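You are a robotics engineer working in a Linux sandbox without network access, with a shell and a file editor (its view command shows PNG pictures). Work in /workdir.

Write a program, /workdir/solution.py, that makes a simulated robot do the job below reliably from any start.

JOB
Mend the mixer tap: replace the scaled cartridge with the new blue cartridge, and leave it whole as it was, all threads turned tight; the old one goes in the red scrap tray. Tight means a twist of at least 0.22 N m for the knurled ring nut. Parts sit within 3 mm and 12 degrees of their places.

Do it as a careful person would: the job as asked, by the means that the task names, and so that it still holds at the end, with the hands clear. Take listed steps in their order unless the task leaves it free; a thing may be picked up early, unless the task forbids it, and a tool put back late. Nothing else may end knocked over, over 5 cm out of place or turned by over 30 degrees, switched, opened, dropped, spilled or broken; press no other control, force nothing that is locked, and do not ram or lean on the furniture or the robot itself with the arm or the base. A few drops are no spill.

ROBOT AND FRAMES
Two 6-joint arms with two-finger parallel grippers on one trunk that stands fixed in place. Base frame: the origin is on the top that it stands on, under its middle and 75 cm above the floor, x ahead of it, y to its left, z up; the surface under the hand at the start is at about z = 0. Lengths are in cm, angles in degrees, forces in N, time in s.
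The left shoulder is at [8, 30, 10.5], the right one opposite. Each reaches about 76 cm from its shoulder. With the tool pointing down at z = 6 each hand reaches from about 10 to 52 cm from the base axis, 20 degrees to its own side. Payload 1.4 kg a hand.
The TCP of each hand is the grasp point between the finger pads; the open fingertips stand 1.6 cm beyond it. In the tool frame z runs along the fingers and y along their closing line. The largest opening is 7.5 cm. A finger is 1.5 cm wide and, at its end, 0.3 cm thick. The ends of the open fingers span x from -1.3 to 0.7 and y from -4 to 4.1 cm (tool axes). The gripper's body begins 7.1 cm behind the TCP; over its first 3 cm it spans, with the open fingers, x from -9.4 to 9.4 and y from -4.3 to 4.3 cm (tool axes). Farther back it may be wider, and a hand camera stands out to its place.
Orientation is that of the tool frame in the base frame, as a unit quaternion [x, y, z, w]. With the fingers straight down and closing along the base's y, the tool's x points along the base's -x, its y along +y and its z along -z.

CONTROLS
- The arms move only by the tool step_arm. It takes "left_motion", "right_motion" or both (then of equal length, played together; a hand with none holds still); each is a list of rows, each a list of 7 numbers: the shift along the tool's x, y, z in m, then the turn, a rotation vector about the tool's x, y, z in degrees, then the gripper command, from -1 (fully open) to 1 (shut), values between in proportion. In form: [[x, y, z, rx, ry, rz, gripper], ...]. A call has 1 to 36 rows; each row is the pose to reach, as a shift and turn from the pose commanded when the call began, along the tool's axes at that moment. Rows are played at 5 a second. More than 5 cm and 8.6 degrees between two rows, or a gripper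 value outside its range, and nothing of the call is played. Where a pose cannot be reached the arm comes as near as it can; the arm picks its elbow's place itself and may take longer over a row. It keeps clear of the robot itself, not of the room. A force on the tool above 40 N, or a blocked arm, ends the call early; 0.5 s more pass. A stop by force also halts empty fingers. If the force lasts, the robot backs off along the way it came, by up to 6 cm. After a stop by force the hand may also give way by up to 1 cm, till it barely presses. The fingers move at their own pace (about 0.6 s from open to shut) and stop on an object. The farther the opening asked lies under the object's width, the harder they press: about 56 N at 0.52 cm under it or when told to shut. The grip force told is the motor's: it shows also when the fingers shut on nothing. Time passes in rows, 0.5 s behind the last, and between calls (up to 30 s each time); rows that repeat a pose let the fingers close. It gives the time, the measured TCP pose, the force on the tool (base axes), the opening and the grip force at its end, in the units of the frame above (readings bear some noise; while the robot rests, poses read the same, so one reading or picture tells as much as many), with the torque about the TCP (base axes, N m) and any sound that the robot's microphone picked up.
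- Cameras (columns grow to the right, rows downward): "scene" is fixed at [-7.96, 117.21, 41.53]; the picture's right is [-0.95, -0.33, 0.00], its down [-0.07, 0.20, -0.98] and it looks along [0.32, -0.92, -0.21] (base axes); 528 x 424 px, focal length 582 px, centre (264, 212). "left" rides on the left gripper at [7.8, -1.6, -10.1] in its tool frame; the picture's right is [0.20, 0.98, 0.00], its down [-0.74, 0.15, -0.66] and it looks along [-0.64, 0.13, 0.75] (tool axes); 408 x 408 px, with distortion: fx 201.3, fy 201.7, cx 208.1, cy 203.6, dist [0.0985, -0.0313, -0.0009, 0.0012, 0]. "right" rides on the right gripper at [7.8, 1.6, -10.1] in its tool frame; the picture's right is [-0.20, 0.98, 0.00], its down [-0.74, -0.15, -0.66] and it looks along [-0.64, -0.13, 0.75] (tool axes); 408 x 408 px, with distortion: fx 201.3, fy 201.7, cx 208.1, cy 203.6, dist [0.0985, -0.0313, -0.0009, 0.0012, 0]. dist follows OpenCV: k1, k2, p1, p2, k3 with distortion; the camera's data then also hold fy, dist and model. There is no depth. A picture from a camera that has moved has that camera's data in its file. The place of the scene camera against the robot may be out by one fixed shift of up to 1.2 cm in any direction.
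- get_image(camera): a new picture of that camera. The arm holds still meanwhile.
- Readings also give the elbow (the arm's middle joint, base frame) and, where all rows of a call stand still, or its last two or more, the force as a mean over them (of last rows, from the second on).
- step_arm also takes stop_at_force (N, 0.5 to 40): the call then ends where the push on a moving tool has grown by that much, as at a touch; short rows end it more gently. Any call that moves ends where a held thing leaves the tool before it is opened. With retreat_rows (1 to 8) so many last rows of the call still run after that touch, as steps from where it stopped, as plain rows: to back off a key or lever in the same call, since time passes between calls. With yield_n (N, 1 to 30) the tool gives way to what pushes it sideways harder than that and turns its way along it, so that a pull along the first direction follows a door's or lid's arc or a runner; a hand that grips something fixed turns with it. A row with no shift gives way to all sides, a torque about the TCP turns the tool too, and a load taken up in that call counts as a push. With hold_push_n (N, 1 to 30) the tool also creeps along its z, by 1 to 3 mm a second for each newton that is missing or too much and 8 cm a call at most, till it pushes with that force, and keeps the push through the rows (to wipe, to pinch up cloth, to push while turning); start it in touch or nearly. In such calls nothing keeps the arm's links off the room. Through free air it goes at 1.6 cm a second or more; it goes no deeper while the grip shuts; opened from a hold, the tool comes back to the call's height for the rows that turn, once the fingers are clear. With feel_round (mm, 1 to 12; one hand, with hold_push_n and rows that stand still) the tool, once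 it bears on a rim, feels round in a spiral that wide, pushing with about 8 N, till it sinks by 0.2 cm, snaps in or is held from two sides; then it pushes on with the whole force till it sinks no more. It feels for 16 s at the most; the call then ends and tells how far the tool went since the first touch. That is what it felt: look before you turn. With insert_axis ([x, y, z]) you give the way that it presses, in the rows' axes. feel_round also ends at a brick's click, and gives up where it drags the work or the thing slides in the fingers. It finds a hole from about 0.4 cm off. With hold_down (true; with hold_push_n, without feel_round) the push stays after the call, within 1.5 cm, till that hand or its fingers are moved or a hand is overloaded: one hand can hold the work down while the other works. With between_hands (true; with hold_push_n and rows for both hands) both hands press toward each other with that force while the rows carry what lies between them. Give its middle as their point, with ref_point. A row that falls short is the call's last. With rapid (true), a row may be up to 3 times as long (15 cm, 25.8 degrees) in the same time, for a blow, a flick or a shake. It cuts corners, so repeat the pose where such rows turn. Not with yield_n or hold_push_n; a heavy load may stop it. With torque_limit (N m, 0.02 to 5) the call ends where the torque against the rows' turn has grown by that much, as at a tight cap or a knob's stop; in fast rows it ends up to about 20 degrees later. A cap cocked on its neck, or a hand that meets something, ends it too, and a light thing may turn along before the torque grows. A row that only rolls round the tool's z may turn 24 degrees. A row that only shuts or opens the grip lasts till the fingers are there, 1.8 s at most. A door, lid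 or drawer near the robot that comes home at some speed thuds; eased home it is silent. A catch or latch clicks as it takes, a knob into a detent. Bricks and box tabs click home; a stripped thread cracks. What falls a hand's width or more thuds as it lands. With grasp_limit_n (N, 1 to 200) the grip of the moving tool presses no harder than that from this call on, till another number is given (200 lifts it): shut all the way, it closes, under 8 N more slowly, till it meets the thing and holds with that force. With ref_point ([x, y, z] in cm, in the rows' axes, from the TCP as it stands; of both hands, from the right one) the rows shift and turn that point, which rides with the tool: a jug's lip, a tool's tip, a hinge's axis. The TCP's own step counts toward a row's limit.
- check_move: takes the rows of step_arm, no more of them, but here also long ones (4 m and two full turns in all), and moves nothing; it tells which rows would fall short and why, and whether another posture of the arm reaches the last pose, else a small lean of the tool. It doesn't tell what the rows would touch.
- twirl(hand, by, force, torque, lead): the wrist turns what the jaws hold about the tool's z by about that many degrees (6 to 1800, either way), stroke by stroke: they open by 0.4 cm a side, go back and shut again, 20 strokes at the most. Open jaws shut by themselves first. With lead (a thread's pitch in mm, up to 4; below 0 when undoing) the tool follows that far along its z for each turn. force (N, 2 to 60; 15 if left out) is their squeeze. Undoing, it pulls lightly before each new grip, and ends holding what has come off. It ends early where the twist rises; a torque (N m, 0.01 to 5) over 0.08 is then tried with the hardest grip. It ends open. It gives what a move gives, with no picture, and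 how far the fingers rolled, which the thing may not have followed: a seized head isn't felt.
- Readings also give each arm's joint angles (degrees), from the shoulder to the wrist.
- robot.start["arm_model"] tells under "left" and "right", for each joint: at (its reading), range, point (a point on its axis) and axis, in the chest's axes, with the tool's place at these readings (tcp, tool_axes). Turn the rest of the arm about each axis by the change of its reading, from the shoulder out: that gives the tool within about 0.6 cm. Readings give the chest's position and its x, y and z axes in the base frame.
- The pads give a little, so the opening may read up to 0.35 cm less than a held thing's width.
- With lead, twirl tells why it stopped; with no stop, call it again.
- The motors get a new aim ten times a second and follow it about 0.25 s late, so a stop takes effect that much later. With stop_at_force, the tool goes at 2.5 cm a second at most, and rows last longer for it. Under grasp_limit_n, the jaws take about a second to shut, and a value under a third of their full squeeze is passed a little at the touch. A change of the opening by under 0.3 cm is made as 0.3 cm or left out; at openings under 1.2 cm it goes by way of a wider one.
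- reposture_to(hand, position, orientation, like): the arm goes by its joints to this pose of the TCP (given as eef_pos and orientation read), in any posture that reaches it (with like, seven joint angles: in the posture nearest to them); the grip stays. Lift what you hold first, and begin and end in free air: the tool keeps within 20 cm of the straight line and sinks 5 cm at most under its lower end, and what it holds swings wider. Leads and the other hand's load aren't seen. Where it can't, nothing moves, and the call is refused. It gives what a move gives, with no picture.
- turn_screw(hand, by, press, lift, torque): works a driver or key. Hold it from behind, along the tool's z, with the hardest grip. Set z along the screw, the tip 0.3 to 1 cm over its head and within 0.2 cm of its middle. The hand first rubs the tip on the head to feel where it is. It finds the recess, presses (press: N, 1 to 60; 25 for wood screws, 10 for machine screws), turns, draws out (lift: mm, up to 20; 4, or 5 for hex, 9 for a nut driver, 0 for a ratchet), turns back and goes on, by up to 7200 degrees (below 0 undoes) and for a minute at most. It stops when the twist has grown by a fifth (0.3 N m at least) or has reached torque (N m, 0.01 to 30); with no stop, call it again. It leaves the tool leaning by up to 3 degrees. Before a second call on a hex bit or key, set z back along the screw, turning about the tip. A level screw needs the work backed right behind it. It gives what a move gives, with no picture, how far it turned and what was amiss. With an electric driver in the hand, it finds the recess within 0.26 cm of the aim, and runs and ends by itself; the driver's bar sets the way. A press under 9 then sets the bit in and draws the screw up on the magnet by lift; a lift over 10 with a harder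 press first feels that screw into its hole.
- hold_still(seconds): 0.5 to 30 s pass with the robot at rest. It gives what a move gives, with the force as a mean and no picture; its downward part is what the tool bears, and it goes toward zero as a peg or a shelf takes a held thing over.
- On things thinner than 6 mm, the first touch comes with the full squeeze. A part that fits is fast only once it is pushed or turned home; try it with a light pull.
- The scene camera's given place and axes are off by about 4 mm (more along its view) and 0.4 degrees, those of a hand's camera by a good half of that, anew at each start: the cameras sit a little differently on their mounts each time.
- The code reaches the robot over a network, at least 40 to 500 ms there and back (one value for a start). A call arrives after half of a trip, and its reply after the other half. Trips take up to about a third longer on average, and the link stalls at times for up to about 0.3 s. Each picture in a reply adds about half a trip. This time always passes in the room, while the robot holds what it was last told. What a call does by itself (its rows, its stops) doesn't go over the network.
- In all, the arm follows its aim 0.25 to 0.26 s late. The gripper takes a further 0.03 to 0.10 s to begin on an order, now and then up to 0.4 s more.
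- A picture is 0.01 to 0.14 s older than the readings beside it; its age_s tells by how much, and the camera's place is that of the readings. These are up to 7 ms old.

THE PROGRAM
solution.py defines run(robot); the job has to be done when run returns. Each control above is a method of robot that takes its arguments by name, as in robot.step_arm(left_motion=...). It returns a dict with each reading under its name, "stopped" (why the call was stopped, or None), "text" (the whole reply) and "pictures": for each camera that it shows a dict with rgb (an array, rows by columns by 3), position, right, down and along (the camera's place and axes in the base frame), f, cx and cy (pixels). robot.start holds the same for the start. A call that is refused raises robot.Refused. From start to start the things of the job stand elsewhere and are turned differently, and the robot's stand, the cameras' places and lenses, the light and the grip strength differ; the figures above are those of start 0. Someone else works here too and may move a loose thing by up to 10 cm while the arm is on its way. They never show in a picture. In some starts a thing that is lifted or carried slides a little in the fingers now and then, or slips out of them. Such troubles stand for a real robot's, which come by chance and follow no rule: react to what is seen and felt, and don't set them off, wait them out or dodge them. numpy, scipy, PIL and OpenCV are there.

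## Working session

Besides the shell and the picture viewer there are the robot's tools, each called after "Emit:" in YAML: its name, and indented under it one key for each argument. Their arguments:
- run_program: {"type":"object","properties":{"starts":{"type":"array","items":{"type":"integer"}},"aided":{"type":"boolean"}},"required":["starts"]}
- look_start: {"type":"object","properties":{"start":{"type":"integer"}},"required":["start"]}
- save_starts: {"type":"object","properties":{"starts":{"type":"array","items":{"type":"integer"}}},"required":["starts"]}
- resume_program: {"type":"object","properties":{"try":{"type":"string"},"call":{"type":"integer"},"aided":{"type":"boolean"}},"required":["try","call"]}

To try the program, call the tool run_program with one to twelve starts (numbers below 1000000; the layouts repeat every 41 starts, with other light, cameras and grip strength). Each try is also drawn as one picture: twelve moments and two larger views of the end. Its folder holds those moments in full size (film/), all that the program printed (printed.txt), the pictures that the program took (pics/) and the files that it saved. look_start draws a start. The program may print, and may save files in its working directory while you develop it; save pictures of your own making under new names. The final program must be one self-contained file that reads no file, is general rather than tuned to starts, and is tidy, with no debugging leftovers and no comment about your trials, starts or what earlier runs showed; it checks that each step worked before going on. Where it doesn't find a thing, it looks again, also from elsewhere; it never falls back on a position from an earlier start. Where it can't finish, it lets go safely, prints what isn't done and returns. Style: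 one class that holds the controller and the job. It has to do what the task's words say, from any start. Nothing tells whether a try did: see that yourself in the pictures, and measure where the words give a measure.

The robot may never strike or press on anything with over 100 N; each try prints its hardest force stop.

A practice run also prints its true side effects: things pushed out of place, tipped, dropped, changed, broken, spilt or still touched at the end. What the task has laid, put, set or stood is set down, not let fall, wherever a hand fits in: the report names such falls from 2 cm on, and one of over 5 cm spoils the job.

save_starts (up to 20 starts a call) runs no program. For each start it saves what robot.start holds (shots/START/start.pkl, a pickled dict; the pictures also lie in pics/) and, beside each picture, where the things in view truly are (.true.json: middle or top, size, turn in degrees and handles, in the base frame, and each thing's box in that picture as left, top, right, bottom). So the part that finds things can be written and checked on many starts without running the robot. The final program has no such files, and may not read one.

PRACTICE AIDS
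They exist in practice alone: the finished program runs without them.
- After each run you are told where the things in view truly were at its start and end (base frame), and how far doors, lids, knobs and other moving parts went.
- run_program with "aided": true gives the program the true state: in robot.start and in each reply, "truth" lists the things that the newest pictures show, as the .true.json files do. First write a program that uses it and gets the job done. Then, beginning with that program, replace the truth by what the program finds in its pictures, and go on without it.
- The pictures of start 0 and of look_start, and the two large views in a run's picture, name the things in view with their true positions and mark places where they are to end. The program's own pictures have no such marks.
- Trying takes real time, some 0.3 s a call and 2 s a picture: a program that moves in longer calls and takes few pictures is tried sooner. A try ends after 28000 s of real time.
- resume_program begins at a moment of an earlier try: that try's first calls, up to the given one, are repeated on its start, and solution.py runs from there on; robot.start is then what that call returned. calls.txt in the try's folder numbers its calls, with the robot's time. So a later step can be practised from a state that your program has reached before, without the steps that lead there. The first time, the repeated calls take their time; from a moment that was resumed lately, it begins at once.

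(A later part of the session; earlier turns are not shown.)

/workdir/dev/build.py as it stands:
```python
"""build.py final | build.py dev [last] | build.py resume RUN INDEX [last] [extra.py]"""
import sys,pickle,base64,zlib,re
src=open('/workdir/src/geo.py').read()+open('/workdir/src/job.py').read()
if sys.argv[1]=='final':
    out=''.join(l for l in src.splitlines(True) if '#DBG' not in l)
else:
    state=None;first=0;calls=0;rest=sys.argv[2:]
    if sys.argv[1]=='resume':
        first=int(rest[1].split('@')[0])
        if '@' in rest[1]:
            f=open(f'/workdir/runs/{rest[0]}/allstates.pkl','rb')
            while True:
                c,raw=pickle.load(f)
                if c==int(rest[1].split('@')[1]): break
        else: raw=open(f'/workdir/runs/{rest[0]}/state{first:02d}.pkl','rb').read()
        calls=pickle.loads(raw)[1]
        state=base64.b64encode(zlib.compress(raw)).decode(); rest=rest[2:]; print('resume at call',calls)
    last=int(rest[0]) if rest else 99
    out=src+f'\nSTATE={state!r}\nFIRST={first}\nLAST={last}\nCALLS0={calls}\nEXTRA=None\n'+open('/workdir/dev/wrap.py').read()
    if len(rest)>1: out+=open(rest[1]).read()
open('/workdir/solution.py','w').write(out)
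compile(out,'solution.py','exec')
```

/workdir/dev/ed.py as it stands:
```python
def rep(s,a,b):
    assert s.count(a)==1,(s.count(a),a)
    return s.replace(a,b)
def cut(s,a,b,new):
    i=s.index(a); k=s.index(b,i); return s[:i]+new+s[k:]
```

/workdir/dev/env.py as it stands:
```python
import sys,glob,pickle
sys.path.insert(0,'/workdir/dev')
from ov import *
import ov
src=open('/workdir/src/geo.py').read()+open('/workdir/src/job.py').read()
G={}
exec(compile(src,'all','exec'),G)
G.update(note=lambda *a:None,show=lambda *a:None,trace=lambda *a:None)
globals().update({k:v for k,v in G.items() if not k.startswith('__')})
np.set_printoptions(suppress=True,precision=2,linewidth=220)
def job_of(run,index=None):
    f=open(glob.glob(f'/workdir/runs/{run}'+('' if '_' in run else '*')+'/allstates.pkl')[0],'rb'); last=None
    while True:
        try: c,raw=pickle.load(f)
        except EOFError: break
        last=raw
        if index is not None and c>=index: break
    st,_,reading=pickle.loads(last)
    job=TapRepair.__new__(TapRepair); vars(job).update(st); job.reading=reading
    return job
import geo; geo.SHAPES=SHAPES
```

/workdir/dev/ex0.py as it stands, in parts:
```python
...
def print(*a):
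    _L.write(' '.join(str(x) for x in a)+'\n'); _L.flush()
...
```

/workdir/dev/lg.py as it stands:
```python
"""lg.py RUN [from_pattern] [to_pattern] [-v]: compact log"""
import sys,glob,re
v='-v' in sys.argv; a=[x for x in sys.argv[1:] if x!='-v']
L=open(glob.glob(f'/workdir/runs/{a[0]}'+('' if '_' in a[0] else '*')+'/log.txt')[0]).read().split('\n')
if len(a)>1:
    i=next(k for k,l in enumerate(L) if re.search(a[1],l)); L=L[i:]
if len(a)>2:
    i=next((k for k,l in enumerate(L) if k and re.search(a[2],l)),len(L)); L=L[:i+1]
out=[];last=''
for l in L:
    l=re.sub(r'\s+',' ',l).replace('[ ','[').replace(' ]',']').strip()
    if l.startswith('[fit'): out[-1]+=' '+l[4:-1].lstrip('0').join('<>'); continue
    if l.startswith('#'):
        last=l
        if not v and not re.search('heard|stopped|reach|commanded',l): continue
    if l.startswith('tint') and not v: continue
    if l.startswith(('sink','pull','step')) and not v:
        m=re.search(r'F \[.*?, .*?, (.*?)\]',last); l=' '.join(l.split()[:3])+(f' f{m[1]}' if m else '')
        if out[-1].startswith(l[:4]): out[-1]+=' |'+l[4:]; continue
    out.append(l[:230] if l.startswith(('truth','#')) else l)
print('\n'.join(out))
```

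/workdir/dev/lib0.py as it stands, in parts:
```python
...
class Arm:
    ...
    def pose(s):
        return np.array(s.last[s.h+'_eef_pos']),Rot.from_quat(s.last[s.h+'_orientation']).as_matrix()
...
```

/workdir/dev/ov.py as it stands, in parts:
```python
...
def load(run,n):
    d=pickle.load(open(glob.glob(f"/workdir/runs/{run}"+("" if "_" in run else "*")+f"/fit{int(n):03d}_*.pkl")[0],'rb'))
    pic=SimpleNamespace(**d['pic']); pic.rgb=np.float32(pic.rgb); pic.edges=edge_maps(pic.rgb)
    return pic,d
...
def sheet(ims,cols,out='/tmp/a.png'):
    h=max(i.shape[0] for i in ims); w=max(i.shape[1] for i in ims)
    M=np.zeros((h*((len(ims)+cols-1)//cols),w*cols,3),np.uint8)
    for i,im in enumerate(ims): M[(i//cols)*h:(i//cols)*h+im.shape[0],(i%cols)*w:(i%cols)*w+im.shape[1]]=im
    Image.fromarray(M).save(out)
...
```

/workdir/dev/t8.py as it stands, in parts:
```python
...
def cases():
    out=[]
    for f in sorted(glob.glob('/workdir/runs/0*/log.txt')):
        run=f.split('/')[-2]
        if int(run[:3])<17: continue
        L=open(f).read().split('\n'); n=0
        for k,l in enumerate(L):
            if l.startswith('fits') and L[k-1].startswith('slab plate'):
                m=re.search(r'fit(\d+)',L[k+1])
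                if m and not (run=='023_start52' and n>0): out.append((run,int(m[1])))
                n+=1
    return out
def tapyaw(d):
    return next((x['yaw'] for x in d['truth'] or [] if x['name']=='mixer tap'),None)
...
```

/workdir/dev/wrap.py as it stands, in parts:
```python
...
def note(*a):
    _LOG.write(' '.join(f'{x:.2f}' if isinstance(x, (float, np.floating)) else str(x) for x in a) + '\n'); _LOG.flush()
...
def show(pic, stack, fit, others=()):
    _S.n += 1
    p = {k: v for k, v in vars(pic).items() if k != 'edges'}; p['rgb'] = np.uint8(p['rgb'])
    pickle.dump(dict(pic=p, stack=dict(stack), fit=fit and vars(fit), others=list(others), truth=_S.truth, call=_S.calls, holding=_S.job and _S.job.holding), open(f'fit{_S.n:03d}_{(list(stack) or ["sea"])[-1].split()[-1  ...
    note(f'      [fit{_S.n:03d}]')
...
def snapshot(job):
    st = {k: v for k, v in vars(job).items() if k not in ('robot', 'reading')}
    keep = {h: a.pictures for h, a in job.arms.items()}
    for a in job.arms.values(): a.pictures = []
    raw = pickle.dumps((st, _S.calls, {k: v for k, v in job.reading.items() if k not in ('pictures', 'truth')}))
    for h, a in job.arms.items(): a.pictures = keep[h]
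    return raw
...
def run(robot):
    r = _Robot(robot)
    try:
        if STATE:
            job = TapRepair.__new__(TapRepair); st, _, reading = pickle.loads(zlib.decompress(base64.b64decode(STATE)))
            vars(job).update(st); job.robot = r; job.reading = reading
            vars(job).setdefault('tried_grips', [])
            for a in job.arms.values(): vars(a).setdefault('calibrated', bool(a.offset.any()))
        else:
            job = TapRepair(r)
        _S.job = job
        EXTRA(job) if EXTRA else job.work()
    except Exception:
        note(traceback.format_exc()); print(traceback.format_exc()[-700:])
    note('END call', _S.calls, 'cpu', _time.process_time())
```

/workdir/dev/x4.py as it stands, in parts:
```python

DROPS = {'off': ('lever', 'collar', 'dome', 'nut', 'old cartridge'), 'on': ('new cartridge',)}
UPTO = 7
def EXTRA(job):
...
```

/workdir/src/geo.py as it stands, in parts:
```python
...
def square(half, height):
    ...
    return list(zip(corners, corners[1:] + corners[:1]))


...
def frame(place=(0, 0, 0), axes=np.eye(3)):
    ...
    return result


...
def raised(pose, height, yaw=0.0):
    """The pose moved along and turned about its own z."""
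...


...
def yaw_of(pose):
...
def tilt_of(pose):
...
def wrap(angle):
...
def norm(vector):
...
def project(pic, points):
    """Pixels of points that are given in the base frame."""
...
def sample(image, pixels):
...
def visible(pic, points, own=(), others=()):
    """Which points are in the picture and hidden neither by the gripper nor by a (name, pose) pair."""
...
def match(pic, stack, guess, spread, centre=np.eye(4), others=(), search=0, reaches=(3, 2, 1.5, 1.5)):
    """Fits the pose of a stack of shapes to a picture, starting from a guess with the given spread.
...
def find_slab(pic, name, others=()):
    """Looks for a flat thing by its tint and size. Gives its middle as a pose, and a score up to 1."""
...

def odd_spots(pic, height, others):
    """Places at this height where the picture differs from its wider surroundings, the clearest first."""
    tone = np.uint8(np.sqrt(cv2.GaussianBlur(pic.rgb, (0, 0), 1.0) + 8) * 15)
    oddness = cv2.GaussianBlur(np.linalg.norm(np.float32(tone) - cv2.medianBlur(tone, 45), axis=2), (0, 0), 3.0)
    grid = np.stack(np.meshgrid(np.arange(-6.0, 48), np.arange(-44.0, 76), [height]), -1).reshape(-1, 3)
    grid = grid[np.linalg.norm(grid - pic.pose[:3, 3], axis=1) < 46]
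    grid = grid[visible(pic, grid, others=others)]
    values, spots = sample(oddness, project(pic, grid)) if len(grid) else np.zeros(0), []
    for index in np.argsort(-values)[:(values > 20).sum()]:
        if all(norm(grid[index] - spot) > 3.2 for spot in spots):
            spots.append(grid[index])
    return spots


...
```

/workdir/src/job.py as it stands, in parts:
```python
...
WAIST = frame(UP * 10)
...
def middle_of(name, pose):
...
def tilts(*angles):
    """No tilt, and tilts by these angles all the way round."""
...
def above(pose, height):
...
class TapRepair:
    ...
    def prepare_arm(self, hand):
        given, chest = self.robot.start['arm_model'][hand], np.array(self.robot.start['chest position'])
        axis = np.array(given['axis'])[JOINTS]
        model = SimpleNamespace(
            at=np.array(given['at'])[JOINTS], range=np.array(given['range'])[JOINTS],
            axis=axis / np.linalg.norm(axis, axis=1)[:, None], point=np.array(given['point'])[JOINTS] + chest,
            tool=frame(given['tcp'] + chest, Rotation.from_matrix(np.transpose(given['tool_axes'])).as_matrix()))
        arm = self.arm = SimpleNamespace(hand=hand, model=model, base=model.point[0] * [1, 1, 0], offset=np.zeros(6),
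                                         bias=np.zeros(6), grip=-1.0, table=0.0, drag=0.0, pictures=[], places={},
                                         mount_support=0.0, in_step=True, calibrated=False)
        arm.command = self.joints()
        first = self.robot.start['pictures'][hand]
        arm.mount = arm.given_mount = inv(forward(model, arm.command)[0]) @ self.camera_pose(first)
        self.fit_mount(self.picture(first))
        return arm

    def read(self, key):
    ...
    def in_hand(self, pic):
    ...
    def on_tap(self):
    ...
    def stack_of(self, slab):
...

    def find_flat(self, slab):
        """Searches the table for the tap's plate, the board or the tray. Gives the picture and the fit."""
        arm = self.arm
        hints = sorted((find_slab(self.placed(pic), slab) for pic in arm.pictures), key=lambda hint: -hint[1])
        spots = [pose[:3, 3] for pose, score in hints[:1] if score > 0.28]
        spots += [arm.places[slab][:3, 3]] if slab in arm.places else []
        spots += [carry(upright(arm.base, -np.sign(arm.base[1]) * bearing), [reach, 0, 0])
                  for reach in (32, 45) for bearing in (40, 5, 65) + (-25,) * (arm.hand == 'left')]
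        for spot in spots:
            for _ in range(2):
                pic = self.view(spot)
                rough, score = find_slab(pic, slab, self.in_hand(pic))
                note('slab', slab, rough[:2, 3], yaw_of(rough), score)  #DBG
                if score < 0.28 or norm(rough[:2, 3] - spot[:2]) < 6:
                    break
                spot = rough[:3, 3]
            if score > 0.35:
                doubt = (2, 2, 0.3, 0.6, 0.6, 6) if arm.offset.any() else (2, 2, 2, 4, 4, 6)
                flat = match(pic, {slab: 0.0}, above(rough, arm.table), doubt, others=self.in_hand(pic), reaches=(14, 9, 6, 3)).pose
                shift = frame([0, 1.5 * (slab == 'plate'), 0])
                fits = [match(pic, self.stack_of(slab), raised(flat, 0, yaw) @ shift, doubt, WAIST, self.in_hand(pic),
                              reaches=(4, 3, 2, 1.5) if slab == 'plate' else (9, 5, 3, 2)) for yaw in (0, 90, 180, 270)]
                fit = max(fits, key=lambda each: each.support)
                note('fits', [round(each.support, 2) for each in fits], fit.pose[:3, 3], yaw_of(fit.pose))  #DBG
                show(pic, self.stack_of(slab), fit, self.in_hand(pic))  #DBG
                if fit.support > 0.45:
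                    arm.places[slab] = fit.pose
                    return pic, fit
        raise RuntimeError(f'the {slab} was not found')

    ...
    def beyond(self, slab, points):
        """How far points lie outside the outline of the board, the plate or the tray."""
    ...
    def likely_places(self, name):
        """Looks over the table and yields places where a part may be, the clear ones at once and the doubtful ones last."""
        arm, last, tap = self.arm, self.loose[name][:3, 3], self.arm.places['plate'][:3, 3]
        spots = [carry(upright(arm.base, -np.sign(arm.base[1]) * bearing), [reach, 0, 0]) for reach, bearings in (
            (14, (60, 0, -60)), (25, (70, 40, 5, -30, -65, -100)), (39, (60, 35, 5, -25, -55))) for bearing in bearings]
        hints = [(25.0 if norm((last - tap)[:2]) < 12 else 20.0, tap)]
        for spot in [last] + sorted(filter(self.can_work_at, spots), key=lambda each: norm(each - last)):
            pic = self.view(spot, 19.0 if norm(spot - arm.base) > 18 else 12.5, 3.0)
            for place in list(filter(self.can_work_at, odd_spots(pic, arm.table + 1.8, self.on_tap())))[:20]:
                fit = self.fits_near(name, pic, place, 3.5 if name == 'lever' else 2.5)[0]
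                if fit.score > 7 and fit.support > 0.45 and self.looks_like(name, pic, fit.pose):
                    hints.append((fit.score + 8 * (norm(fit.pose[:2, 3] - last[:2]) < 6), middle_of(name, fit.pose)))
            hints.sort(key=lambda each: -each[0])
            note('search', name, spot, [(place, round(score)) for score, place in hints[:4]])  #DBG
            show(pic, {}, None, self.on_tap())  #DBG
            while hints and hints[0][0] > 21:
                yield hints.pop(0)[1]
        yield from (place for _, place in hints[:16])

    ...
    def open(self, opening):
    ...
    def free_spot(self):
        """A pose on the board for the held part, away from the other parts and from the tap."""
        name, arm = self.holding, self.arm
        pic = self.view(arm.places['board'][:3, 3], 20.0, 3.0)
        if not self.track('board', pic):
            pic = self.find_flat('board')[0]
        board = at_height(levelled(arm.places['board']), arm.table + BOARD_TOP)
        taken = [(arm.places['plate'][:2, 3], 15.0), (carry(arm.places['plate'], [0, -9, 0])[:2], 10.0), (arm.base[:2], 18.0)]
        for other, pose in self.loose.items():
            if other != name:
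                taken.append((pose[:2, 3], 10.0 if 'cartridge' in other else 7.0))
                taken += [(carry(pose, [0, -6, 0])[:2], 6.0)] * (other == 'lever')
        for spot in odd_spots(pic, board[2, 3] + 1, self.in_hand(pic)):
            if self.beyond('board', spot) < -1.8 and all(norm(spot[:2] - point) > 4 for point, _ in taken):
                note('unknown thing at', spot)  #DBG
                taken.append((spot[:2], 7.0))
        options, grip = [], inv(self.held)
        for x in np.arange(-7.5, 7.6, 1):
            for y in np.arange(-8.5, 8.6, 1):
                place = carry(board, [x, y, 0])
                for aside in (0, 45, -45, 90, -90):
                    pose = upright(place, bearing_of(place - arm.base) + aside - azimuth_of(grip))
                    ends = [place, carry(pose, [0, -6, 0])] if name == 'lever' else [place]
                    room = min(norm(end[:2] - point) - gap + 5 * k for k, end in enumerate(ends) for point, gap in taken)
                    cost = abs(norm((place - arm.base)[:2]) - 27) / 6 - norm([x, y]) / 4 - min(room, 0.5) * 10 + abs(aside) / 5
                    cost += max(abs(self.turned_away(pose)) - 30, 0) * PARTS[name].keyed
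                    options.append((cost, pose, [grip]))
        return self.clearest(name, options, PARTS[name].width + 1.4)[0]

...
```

```bash
cd /workdir/dev && cat > t9.py <<'EOF'
from t8 import *
half=int(sys.argv[1])
for run,n in cases()[half::2]:
    pic,d=load(run,n); stack=d['stack']
    rough,score=find_slab(pic,'plate')
    doubt=(2,2,2,4,4,6); t=time.time()
    flats=[match(pic,{'plate':0.},rough@tl,doubt,reaches=(14,9,6,3,2,1.5)) for tl in tilts(5)]
    flat=max(flats,key=lambda e:e.score)
    shift=frame([0,1.5,0]); b=[]
    for y in (0,90,180,270):
        f=max((match(pic,stack,raised(flat.pose,0,y)@tl@shift,doubt,WAIST,reaches=(5,3,1.5)) for tl in tilts(3)),key=lambda e:e.score)
        b.append(match(pic,stack,f.pose,doubt,WAIST))
    print(run,n,len(stack),f'{flats[0].support:.2f} {flat.support:.2f}',np.array([x.support for x in b]),[round(x.score) for x in b],round(wrap(tapyaw(d)-yaw_of(max(b,key=lambda e:e.score).pose))),f'{time.time()-t:.1f}s')
EOF
(OMP_NUM_THREADS=1 python3 t9.py 0 > /tmp/o0 & OMP_NUM_THREADS=1 python3 t9.py 1 > /tmp/o1; wait); sort /tmp/o0 /tmp/o1
```

```text
017_start1 2 6 0.92 0.92 [0.71 0.42 0.53 0.43] [86, -11, 33, 3] 3 4.4s
017_start3 2 6 0.66 0.80 [0.77 0.43 0.46 0.46] [91, 11, 5, 7] -3 7.3s
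017_start3 3 6 0.86 0.86 [0.78 0.51 0.47 0.45] [108, 21, 16, 10] -3 3.9s
017_start3 57 2 0.89 0.91 [0.82 0.41 0.38 0.46] [141, -16, -36, 16] -3 2.5s
017_start3 64 2 0.89 0.89 [0.79 0.39 0.34 0.45] [137, -18, -35, 14] 1 1.3s
017_start3 71 2 0.86 0.86 [0.81 0.37 0.39 0.42] [135, -24, -36, 3] 1 2.5s
017_start5 2 6 0.89 0.89 [0.78 0.37 0.5  0.46] [85, -19, 30, -6] 3 4.0s
017_start5 55 2 0.78 0.78 [0.84 0.5  0.41 0.53] [171, 19, -16, 78] 1 2.6s
017_start8 2 6 0.88 0.88 [0.65 0.32 0.47 0.36] [46, -27, 16, -28] -4 4.0s
018_start10 2 6 0.62 0.64 [0.56 0.35 0.37 0.33] [28, -26, -24, -22] 3 7.2s
018_start10 3 6 0.77 0.77 [0.62 0.35 0.4  0.42] [46, -20, -24, -6] 3 3.8s
018_start11 2 6 0.87 0.89 [0.46 0.71 0.47 0.41] [11, 76, 13, 9] 0 7.3s
018_start12 2 6 0.87 0.87 [0.43 0.63 0.36 0.43] [-8, 47, -21, -1] 0 3.6s
018_start14 2 6 0.58 0.65 [0.68 0.39 0.38 0.39] [67, -1, -10, -3] -1 7.2s
018_start14 3 6 0.92 0.91 [0.81 0.52 0.51 0.53] [110, 31, 21, 17] -1 4.2s
018_start14 56 2 0.85 0.87 [0.7  0.38 0.33 0.43] [101, -34, -56, 2] 2 2.3s
018_start16 2 6 0.88 0.89 [0.5  0.73 0.43 0.47] [30, 99, 21, 12] -2 4.6s
018_start16 55 2 0.93 0.93 [0.53 0.88 0.45 0.47] [58, 160, 7, 26] -1 1.4s
018_start18 2 6 0.88 0.88 [0.48 0.7  0.41 0.41] [24, 84, 16, 3] 3 5.2s
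018_start18 55 2 0.94 0.93 [0.43 0.77 0.46 0.44] [8, 125, 0, 16] 0 1.4s
018_start2 2 6 0.85 0.85 [0.58 0.33 0.39 0.32] [33, -20, 3, -28] 1 5.6s
018_start4 2 6 0.90 0.90 [0.44 0.67 0.45 0.35] [7, 75, 6, -9] 1 5.1s
018_start6 2 6 0.91 0.91 [0.73 0.39 0.51 0.39] [80, -9, 28, -10] 5 7.3s
018_start7 2 6 0.91 0.91 [0.71 0.38 0.44 0.48] [71, -17, 12, -1] 1 7.1s
018_start8 2 6 0.86 0.86 [0.66 0.34 0.46 0.37] [45, -33, 16, -28] -4 5.8s
018_start8 55 2 0.83 0.85 [0.83 0.42 0.35 0.43] [153, 10, -16, 26] -4 2.3s
018_start9 2 6 0.89 0.89 [0.7  0.34 0.45 0.44] [74, -14, 10, -5] -2 4.9s
018_start9 55 2 0.84 0.84 [0.86 0.41 0.35 0.42] [161, -16, -35, 26] -2 1.4s
019_start41 2 6 0.67 0.67 [0.39 0.5  0.43 0.36] [-16, 30, -3, -24] 2 7.2s
019_start43 2 6 0.91 0.91 [0.66 0.39 0.41 0.35] [57, -11, 13, -13] 1 7.1s
019_start45 2 6 0.83 0.83 [0.45 0.71 0.43 0.44] [18, 84, 2, 4] 1 7.2s
019_start47 2 6 0.74 0.75 [0.71 0.44 0.41 0.36] [78, 12, -2, -26] 6 7.3s
020_start41 2 6 0.70 0.72 [0.37 0.5  0.4  0.35] [-17, 32, -7, -24] 2 7.2s
021_start42 2 6 0.94 0.94 [0.75 0.42 0.54 0.47] [90, -6, 39, 11] 3 7.2s
021_start44 144 3 0.84 0.86 [0.7  0.42 0.34 0.46] [97, -4, -30, 24] -3 3.3s
021_start44 151 3 0.86 0.88 [0.67 0.44 0.37 0.5 ] [100, -2, -19, 33] 0 3.4s
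021_start44 166 3 0.90 0.90 [0.73 0.46 0.39 0.53] [103, 15, -13, 34] 1 3.4s
021_start44 2 6 0.84 0.84 [0.81 0.47 0.47 0.49] [111, 19, 17, 26] -3 7.3s
021_start46 161 3 0.74 0.77 [0.74 0.55 0.43 0.51] [108, 29, 7, 43] 2 3.5s
021_start46 2 6 0.90 0.90 [0.78 0.34 0.51 0.41] [87, -30, 20, -14] 3 7.3s
021_start48 2 6 0.89 0.89 [0.71 0.37 0.45 0.43] [82, -14, 16, 1] 0 7.3s
023_start1 2 6 0.92 0.92 [0.74 0.42 0.52 0.44] [86, -12, 30, 5] 3 7.0s
023_start13 2 6 0.89 0.89 [0.4  0.69 0.36 0.36] [5, 74, -12, -7] -1 7.2s
023_start13 55 2 0.94 0.95 [0.45 0.81 0.57 0.56] [15, 160, 76, 71] 3 2.5s
023_start15 2 6 0.58 0.85 [0.47 0.73 0.43 0.38] [11, 92, 12, -9] 1 7.3s
023_start15 55 2 0.91 0.93 [0.55 0.74 0.44 0.44] [34, 109, 2, -14] -1 2.5s
023_start17 2 6 0.87 0.87 [0.46 0.68 0.4  0.42] [23, 97, 0, 7] 0 7.3s
023_start17 55 2 0.94 0.93 [0.47 0.8  0.43 0.55] [31, 145, 14, 51] 3 2.5s
023_start17 62 2 0.79 0.78 [0.41 0.64 0.51 0.46] [7, 93, 31, 32] -9 2.5s
023_start19 2 6 0.88 0.88 [0.74 0.45 0.47 0.42] [77, 6, 17, 10] 1 7.1s
023_start3 2 6 0.66 0.80 [0.74 0.46 0.39 0.44] [92, 12, 0, 9] -3 7.2s
023_start3 3 6 0.85 0.85 [0.75 0.5  0.46 0.44] [108, 20, 15, 8] -3 7.2s
023_start3 60 2 0.91 0.91 [0.81 0.4  0.38 0.45] [140, -19, -30, 13] -3 2.5s
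023_start49 2 6 0.84 0.84 [0.65 0.35 0.48 0.35] [41, -29, 9, -41] -4 6.1s
023_start49 56 2 0.84 0.87 [0.86 0.49 0.43 0.47] [153, 27, 2, 37] -4 2.5s
023_start5 2 6 0.89 0.89 [0.79 0.35 0.49 0.45] [87, -22, 28, -4] 3 3.8s
023_start5 55 2 0.80 0.80 [0.83 0.51 0.44 0.45] [173, 27, -15, 50] 1 2.5s
023_start50 2 6 0.89 0.90 [0.75 0.38 0.46 0.44] [86, -10, 16, -1] -3 3.7s
023_start50 55 2 0.84 0.85 [0.87 0.43 0.38 0.44] [166, -3, -26, 27] -2 2.5s
023_start51 2 6 0.67 0.68 [0.66 0.42 0.39 0.4 ] [63, -8, -6, 6] 3 3.7s
023_start52 2 6 0.58 0.88 [0.43 0.66 0.48 0.43] [2, 72, 11, 4] 0 7.2s
023_start53 2 6 0.88 0.88 [0.48 0.66 0.39 0.44] [17, 64, 0, 9] -1 3.9s
```

```bash
cd /workdir && python3 - <<'EOF'
import sys; sys.path.insert(0,'dev')
from ed import rep,cut
s=open('src/job.py').read()
s=cut(s,"            if score > 0.35:\n                doubt","        raise RuntimeError(f'the {slab} was not found')",'''            if score > 0.35:
                fit = self.fit_flat(slab, pic, above(rough, arm.table))
                if fit.support > 0.52:
                    arm.places[slab] = fit.pose
                    return pic, fit
''')
s=rep(s,"    def find_flat(self, slab):",'''    def fit_flat(self, slab, pic, rough):
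        """Fits the plate, the board or the tray from a rough pose, and then what stands on it, each way round."""
        doubt = (2, 2, 0.3, 0.6, 0.6, 6) if self.arm.calibrated else (2, 2, 2, 4, 4, 6)

        def best_fit(stack, guesses, centre, reaches):
            return max((match(pic, stack, guess, doubt, centre, self.in_hand(pic), reaches=reaches) for guess in guesses),
                       key=lambda each: each.score)

        fit = best_fit({slab: 0.0}, [raised(rough, 0, yaw) @ tilt for yaw in (0, 90) for tilt in tilts(1.25 * doubt[3])],
                       np.eye(4), (14, 9, 6, 3, 2, 1.5))
        if slab == 'plate':
            fit = best_fit(self.fitted, [raised(fit.pose, 0, yaw) @ tilt @ frame([0, 1.5, 0])
                                         for yaw in (0, 90, 180, 270) for tilt in tilts(0.75 * doubt[3])], WAIST, (5, 3, 1.5))
            fit = best_fit(self.fitted, [fit.pose], WAIST, (3, 2, 1.5, 1.5))
        note('fits', fit.support, fit.score, fit.pose[:3, 3], yaw_of(fit.pose), tilt_of(fit.pose))  #DBG
        show(pic, self.stack_of(slab), fit, self.in_hand(pic))  #DBG
        return fit

    def find_flat(self, slab):''')
s=rep(s,"""        arm = self.arm
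        pic, fit = self.find_flat('plate')
""","""        arm = self.arm
        arm.offset, arm.table = np.zeros(6), 0.0
        pic, fit = self.find_flat('plate')
""")
open('src/job.py','w').write(s)
EOF
for r in 17 19 3 53; do echo "== $r"; python3 dev/lg.py 023_start$r | grep -v hypothesis | grep -B14 -A3 'has moved' | cut -c1-210; done
```

```text
== 17
held new cartridge [-0.01 0. 0.02 0.1 0.16 0.23] support 0.78 129 <83>
track plate [0.04 0.04 0.05 -0.2 -0.15 -0.03] support 0.81 257 <84>
aim [-0.05 0.05 -0.08 0.01 -0.86 -0.14]
sink 4.27 4.20 f-3.1 | 3.97 4.04 f0.2 | 3.67 3.70 f1.7 | 3.37 3.24 f1.5 | 3.07 2.91 f1.1 | 2.77 2.70 f4.1 | 2.47 2.50 f6.0 | 2.17 2.27 f8.7 | 1.87 1.99 f7.4 | 1.57 1.69 f7.6 | 1.27 1.40 f7.0 | 0.97 1.12 f6.7 | 
landed new cartridge -0.17 [0. 0. 0.]
truth blue.cart [25.1, 6.6, 10.1] y-62 t1
track plate [-0.13 0.16 -0.11 -0.01 0.08 0.13] support 0.82 430 <85>
seat gap new cartridge [0.01 -0.04 0.18 1.01 0.13 -0.48] 0.76 <86>
===== 8 refit ['nut'] call 385 cpu 62.04
GRASP nut [-0. -0.1 1.85 0. 0. 90.]
truth ring.nut [36.5, 34.4, 1.8] y12 t0
spot nut [38.83 43.72 1.04] -73.28 tilt 0.00 moved [0.88 0.77 0.] support 0.11 122 <87>
search nut [37.95 42.95 1.04] [(array([37.11, 35.04, 1.78]), 35), (array([26.34, 7.09, 0.17]), 20)] <88> <89> <90> <91>
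examined nut [37.3 34.92 1.81] tilt 0.28 yaw 0.00 score 113.27 <92>
TROUBLE the nut has moved ['refit', 'pick_up', 'grasp', 'come_to', 'sight']
GRASP nut [-0.1 -0.03 1.85 0. 0. 15.]
spot nut [37.36 34.83 1.19] -0.00 tilt 0.12 moved [0.06 -0.08 0.07] support 0.75 122 <93>
spot nut [37.38 34.78 1.27] -0.00 tilt 0.16 moved [0.03 -0.05 0.08] support 0.85 122 <94>
== 19
held collar [-0. -0. 0. -0.18 0.17 -0.01] support 0.86 88 <112>
track plate [0.12 -0.12 0.06 0.01 0.11 -0.23] support 0.74 274 <113>
aim [-0.16 0.12 -0.09 0.8 -0.33 0.13]
sink 2.57 2.48 f-2.5 | 2.27 2.38 f0.6 | 1.97 2.02 f2.3 | 1.67 1.54 f1.6 | 1.37 1.26 f2.6 | 1.07 0.99 f1.8 | 0.77 0.66 f1.6 | 0.47 0.32 f1.3 | 0.17 0.08 f3.7 | -0.13 0.01 f8.5
landed collar 0.01 [0. 0. 0.]
truth colla.ring [28.0, 12.5, 11.2] y-95 t0
track plate [0.02 0. 0.07 0.18 -0.09 -0.07] support 0.78 395 <114>
seat gap collar [-0.04 -0.05 0.07 0.4 -0.55 -0.] 0.96 <115>
===== 11 refit ['lever'] call 587 cpu 60.00
GRASP lever [-0. -0.2 1.86 4.71 -4.71 89.91]
truth mixer.leve [31.3, 34.5, 2.3] y-101 t0
spot lever [29.55 31.34 0.93] -89.08 tilt 0.02 moved [0.95 0.96 0.01] support 0.12 121 <116>
search lever [28.59 30.38 0.92] [(array([32.39, 35.3 , 2.1]), 26), (array([32.38, 35.29, 2.12]), 26), (array([32.37, 35.3 , 2.12]), 25), (array([50.19, 7.89, 1.23]), 20)] <117> <118> <119> <120>
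examined lever [32.27 35.12 2.28] tilt 2.80 yaw -99.01 score 110.37 <121>
TROUBLE the lever has moved ['refit', 'pick_up', 'grasp', 'come_to', 'sight']
GRASP lever [-0. -0.2 1.86 4.71 -4.71 89.91]
spot lever [35.17 34.58 0.97] -99.95 tilt 0.16 moved [0.14 -0.11 0.] support 0.88 120 <122>
spot lever [35.21 34.52 0.97] -100.06 tilt 0.03 moved [0.04 -0.06 -0.] support 0.71 120 <123>
== 3
held collar [0.01 -0.01 -0. -0.16 -0.23 0.01] support 0.93 89 <120>
track plate [-0.07 0.03 -0.1 -0.18 0.01 0.09] support 0.74 268 <121>
aim [0.18 -0.15 -0.02 -1.29 -2.1 -0.19]
sink 2.61 2.44 f2.9 | 2.31 2.40 f-3.0 | 2.01 2.10 f-2.1 | 1.71 1.74 f-2.5 | 1.65 1.64 f-0.9 | 1.59 1.60 f1.0 | 1.53 1.51 f-3.0 | 1.23 1.30 f-1.1 | 0.93 0.94 f2.1 | 0.63 0.57 f3.0 | 0.33 0.14 f3.1 | 0.03 0.08 f6
landed collar 0.01 [0. 0. 0.]
truth colla.ring [22.0, -1.0, 11.2] y-57 t0
track plate [-0.02 0.04 -0.04 -0.06 -0.26 0.02] support 0.77 407 <122>
seat gap collar [-0.04 -0.02 0.01 0.2 0.18 -0.] 0.90 <123>
===== 11 refit ['lever'] call 595 cpu 103.19
GRASP lever [-0. -0.2 1.86 4.71 -4.71 89.91]
truth mixer.leve [28.9, 28.4, 2.3] y-132 t0
spot lever [24.33 19.54 1.39] -118.79 tilt 0.01 moved [-0.82 -0.29 0.02] support 0.02 120 <124>
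search lever [25.14 19.83 1.36] [(array([29.21, 28.43, 2.55]), 30), (array([29.21, 28.43, 2.55]), 30), (array([21.73, -1.36, 0.41]), 20), (array([52.41, 12.15, 1.96]), 8)] <125> <126> <127> <128>
examined lever [28.86 28.42 2.68] tilt 3.29 yaw -133.33 score 95.16 <129>
TROUBLE the lever has moved ['refit', 'pick_up', 'grasp', 'come_to', 'sight']
GRASP lever [-0. -0.2 1.86 4.71 -4.71 89.91]
spot lever [31.21 26.12 1.27] -133.75 tilt 0.17 moved [0.32 -0.39 -0.07] support 0.85 120 <130>
spot lever [31.25 26.22 1.29] -133.85 tilt 0.12 moved [0.04 0.11 0.02] support 0.82 120 <131>
== 53
truth blue.cart [30.9, 16.1, 10.1] y-92 t1; ring.nut [31.0, 16.1, 9.5] y77 t0
track plate [-0.02 0.01 0.04 -0.05 0.09 0.04] support 0.82 360 <92>
seat gap nut [0.02 -0.01 0.05 -0.39 -0.1 -0.] 0.84 <93>
step -14 0.00 f0.3 | -28 0.00 f0.0 | -42 -0.01 f0.0 | -56 0.03 f-0.4 | -70 -0.01 f0.0 | -84 0.32 f1.0 | -87 0.15 f4.6 | -101 0.64 f2.5 | -104 0.65 f9.0 | -107 0.76 f5.1
stroke 6 0.64
truth blue.cart [30.9, 16.1, 10.1] y-92 t0; ring.nut [31.0, 16.1, 9.5] y-17 t0
track plate [0.2 -0.1 0.07 0.06 0.01 -0.26] support 0.89 373 <94>
seat gap nut [-0. -0. -0.03 -0.52 0.77 0.] 0.72 <95>
===== 9 refit ['dome'] call 519 cpu 49.37
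GRASP dome [-0.05 -0.09 1.85 0. 0. 60.]
truth dome.cove [28.9, 45.6, 2.2] y-19 t0
spot dome [32.74 53.2 1.63] -18.09 tilt 0.01 moved [0.88 -0.16 0.01] support 0.10 123 <96>
search dome [31.86 53.36 1.62] [(array([28.83, 46.47, 2.45]), 35), (array([31.61, 16.38, 0.61]), 20)] <97> <98> <99> <100>
examined dome [29.05 46.39 2.66] tilt 1.76 yaw 0.02 score 128.92 <101>
TROUBLE the dome has moved ['refit', 'pick_up', 'grasp', 'come_to', 'sight']
GRASP dome [-0.09 -0.05 1.85 0. 0. 30.]
spot dome [29.28 46.48 1.36] 0.03 tilt 0.18 moved [0.23 0.09 -0.17] support 0.79 123 <102>
spot dome [29.44 46.64 1.4] 0.03 tilt 0.07 moved [0.15 0.16 0.04] support 0.77 122 <103>
```

```bash
cd /workdir && python3 dev/lg.py 023_start51 | grep -v hypothesis | grep -E 'track board|unknown|clearest|=====' | cut -c1-170 | head -50; for r in runs/023_*; do echo $r $(grep clearest $r/log.txt | awk '{print $2}' | tr '\n' ' '); done
```

```text
===== 0 look_round [] call 0 cpu 0.76
===== 1 remove ['lever'] call 27 cpu 21.91
track board [0.03 -0.04 -0.01 0.03 -0.02 0.37] support 0.79 163 <19>
unknown thing at [37. 51. 2.09]
unknown thing at [28. 47. 2.09]
unknown thing at [32. 49. 2.09]
unknown thing at [41. 45. 2.09]
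unknown thing at [31. 42. 2.09]
unknown thing at [26. 52. 2.09]
unknown thing at [36. 44. 2.09]
clearest -6.43 [24.61 36.21 1.09] -71.57 [-0. -0.18 1.84 4.91 -4.99 89.96]
===== 2 remove ['collar'] call 55 cpu 23.62
track board [0.08 0.04 -0.03 0.05 -0.02 -0.09] support 0.94 161 <26>
unknown thing at [40. 49. 2.09]
unknown thing at [35. 52. 2.09]
unknown thing at [26. 52. 2.09]
clearest -6.44 [25.25 44.11 1.09] -83.65 [-0. 0. 1.68 -0.08 0.25 119.92]
===== 3 remove ['dome'] call 82 cpu 25.50
track board [-0.04 -0. -0.02 0.04 -0. 0.06] support 0.81 161 <33>
unknown thing at [44. 51. 2.09]
unknown thing at [35. 52. 2.09]
unknown thing at [43. 41. 2.09]
unknown thing at [26. 52. 2.09]
clearest -4.56 [33.31 44.54 1.09] -91.92 [0.03 -0.04 1.82 0.51 -0.67 119.96]
===== 4 remove ['nut'] call 110 cpu 27.33
track board [0.03 0. -0.02 0.04 -0. -0.02] support 0.90 163 <52>
unknown thing at [44. 48. 2.09]
unknown thing at [41. 51. 2.09]
unknown thing at [26. 52. 2.09]
unknown thing at [35. 52. 2.09]
unknown thing at [41. 44. 2.09]
clearest 5.71 [30.8 37.67 1.09] 177.57 [0.12 0.04 1.86 -0.51 0.44 -160.36]
===== 5 choose_scrap_hand [] call 281 cpu 32.38
===== 6 scrap [] call 281 cpu 36.60
===== 7 refit ['new cartridge'] call 315 cpu 45.24
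===== 8 refit ['nut'] call 353 cpu 46.98
===== 9 refit ['dome'] call 503 cpu 52.04
===== 10 refit ['collar'] call 550 cpu 54.52
===== 11 refit ['lever'] call 579 cpu 56.57
===== 12 rest [] call 649 cpu 61.28
runs/023_start1 -5.87 -6.69 -6.13 -5.76
runs/023_start13 -7.43 -6.55 -5.82 7.21
runs/023_start15 -6.78 -6.79 -5.81 -5.08
runs/023_start17 -6.57 -6.86 -5.88 -6.59
runs/023_start19 -6.32 -6.77 -6.10 -6.05
runs/023_start3 -5.87 -6.72 -6.13 -6.56
runs/023_start49 -5.71 -6.55 -6.14 -4.59
runs/023_start5 -5.68 -6.68 -4.99 -6.51
runs/023_start50 -6.45 -6.85 -5.50 -6.45
runs/023_start51 -6.43 -6.44 -4.56 5.71
runs/023_start52
runs/023_start53 -6.54 -6.60 -5.58 -5.37
```

```bash
cd /workdir/dev && cat > t10.py <<'EOF'
from env import *
import re
T=[];F=[];ims=[]
for f in sorted(glob.glob('/workdir/runs/023*/log.txt')+glob.glob('/workdir/runs/018*/log.txt')):
    run=f.split('/')[-2]; L=open(f).read().split('\n')
    for k,l in enumerate(L):
        if l.startswith('track board'):
            n=int(re.search(r'fit(\d+)',L[k+1])[1]); pic,d=load(run,n); job=job_of(run,d['call'])
            tone = np.uint8(np.sqrt(cv2.GaussianBlur(pic.rgb, (0, 0), 1.0) + 8) * 15)
            odd = cv2.GaussianBlur(np.linalg.norm(np.float32(tone) - cv2.medianBlur(tone, 45), axis=2), (0, 0), 3.0)
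            z=job.arm.table+2.1
            parts={o:middle_of(o,p) for o,p in job.loose.items() if o!=job.holding}
            spots=[s for s in odd_spots(pic,z,job.in_hand(pic)) if job.beyond('board',s)<-1.8]
            im=np.uint8(np.clip(pic.rgb*1.3,0,255)).copy()
            for o,m in parts.items():
                v=[sample(odd,project(pic,s[None]))[0] for s in spots if norm((s-m)[:2])<3.5]
                if visible(pic,m[None],others=job.in_hand(pic))[0]: T.append((o,max(v,default=0)))
            for s in spots:
                v=sample(odd,project(pic,s[None]))[0]
                if all(norm((s-m)[:2])>5 for m in parts.values()): F.append((v,job.beyond('board',s)))
                cv2.putText(im,str(int(v)),tuple(np.int32(project(pic,s[None])[0])),0,0.35,(255,255,0))
            if run in('023_start51','023_start13'): ims.append(im[:260])
for o in ('new cartridge','lever','collar','dome'): print(o,np.percentile([v for n,v in T if n==o],[0,5,10,25,50]))
F=np.array(F);print(len(F),np.percentile(F[:,0],[25,50,75,90,95,100]),np.percentile(F[:,1],[5,25,50,75]))
sheet(ims,4)
EOF
OMP_NUM_THREADS=1 python3 t10.py
```

```text
Traceback (most recent call last):
  File "/workdir/dev/t10.py", line 8, in <module>
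    n=int(re.search(r'fit(\d+)',L[k+1])[1]); pic,d=load(run,n); job=job_of(run,d['call'])
                                                                    ~~~~~~^^^^^^^^^^^^^^^
  File "/workdir/dev/env.py", line 18, in job_of
    st,_,reading=pickle.loads(last)
                 ~~~~~~~~~~~~^^^^^^
AttributeError: Can't get attribute 'Refused' on <module '__main__' from '/workdir/dev/t10.py'>
```

View /tmp/a.png

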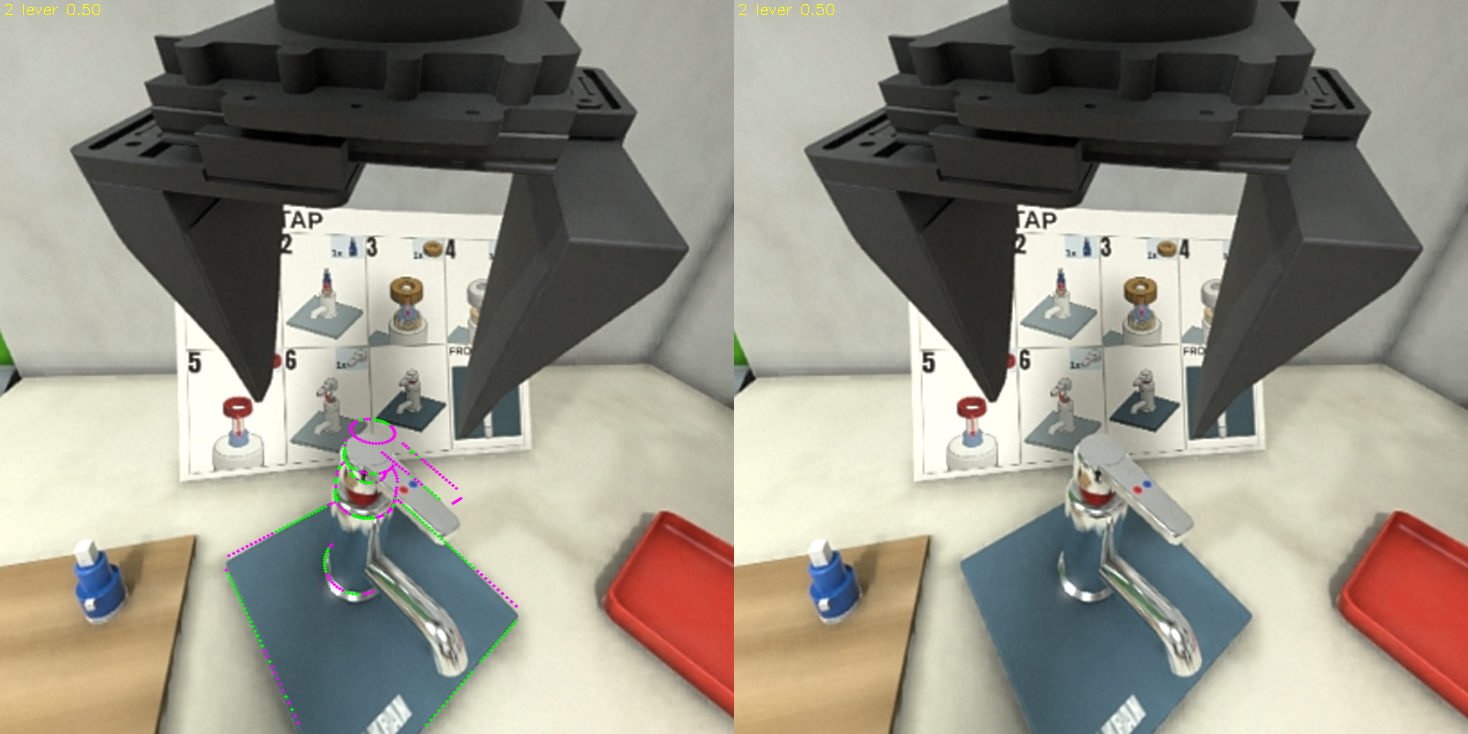

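```bash
cd /workdir/dev && echo "class Refused(Exception): pass" >> env.py && python3 - <<'EOF'
from ed import rep
w=open('wrap.py').read()
w=rep(w,"if k not in ('robot', 'reading')}","if k not in ('robot', 'reading', 'troubles')}")
w=rep(w,"            vars(job).setdefault('tried_grips', [])\n","            vars(job).setdefault('tried_grips', []); job.troubles = RuntimeError, LookupError, np.linalg.LinAlgError, robot.Refused\n")
open('wrap.py','w').write(w)
EOF
OMP_NUM_THREADS=1 python3 t10.py
```

```text
new cartridge [60.44 63.25 64.48 65.93 69.88]
lever [23.37 28.06 29.34 47.36 73.13]
collar [ 0.   50.98 53.37 63.14 78.88]
dome [  0.    85.42 102.38 113.03 122.17]
197 [ 22.35  30.71  42.44  60.52  75.25 128.  ] [-9.83 -6.62 -4.51 -2.72]
```

View /tmp/a.png

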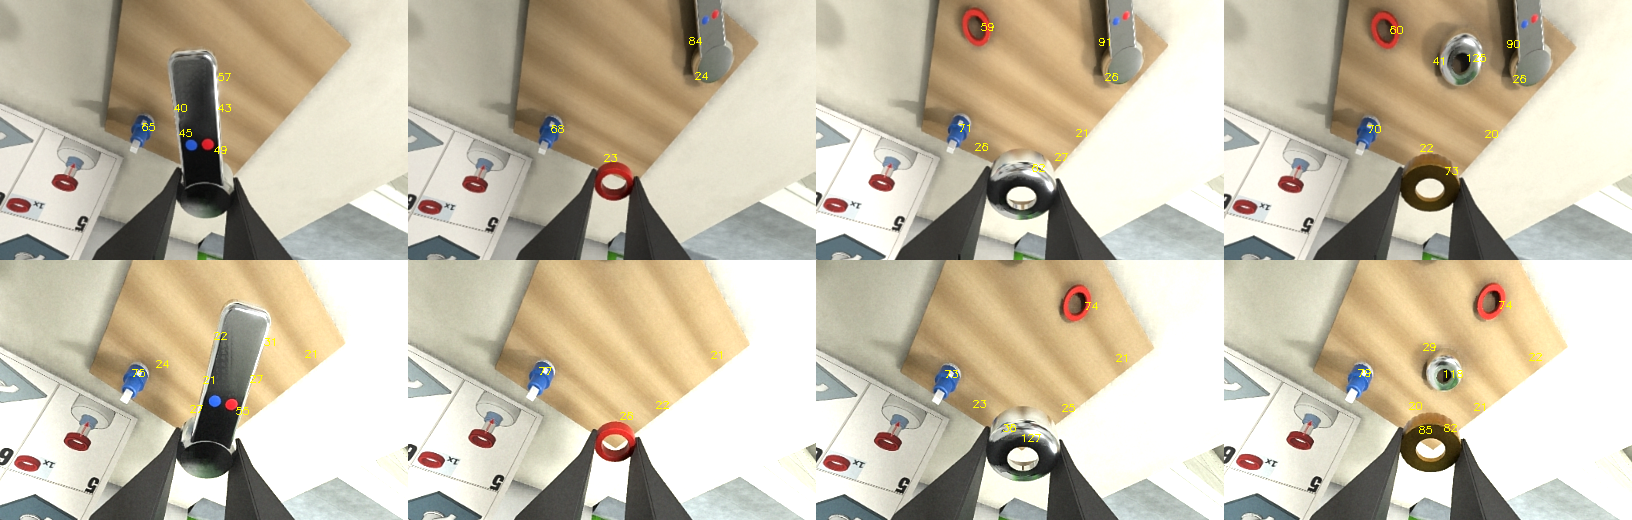

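```bash
cd /workdir && python3 - <<'EOF'
import sys; sys.path.insert(0,'dev')
from ed import rep,cut
s=open('src/job.py').read(); g=open('src/geo.py').read()
g=rep(g,'''def odd_spots(pic, height, others):
    """Places at this height where the picture differs from its wider surroundings, the clearest first."""''','''def odd_spots(pic, height, others, contrast):
    """Places at this height where the picture stands out from its wider surroundings, the clearest first."""''')
g=rep(g,"(values > 20).sum()","(values > contrast).sum()")
s=rep(s,"odd_spots(pic, arm.table + 1.8, self.on_tap())","odd_spots(pic, arm.table + 1.8, self.on_tap(), 20)")
s=rep(s,'''        for spot in odd_spots(pic, board[2, 3] + 1, self.in_hand(pic)):
            if self.beyond('board', spot) < -1.8 and all(norm(spot[:2] - point) > 4 for point, _ in taken):
''','''        for spot in odd_spots(pic, board[2, 3] + 1, self.in_hand(pic), 42):
            in_view = visible(pic, spot + [corner for corner, _ in square(1.5, 0)], others=self.in_hand(pic)).all()
            if in_view and self.beyond('board', spot) < -1.8 and all(norm(spot[:2] - point) > 4 for point, _ in taken):
''')
open('src/job.py','w').write(s); open('src/geo.py','w').write(g)
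x=open('dev/x4.py').read()
x=rep(x,"DROPS = {'off': ('lever', 'collar', 'dome', 'nut', 'old cartridge'), 'on': ('new cartridge',)}\nUPTO = 7","DROPS = {'off': ('lever', 'collar', 'dome', 'nut', 'old cartridge'), 'on': ('new cartridge', 'nut', 'dome', 'collar', 'lever')}\nUPTO = 12")
open('dev/x4.py','w').write(x)
EOF
python3 dev/build.py dev 99 dev/x4.py
```

```text
(no output)
```

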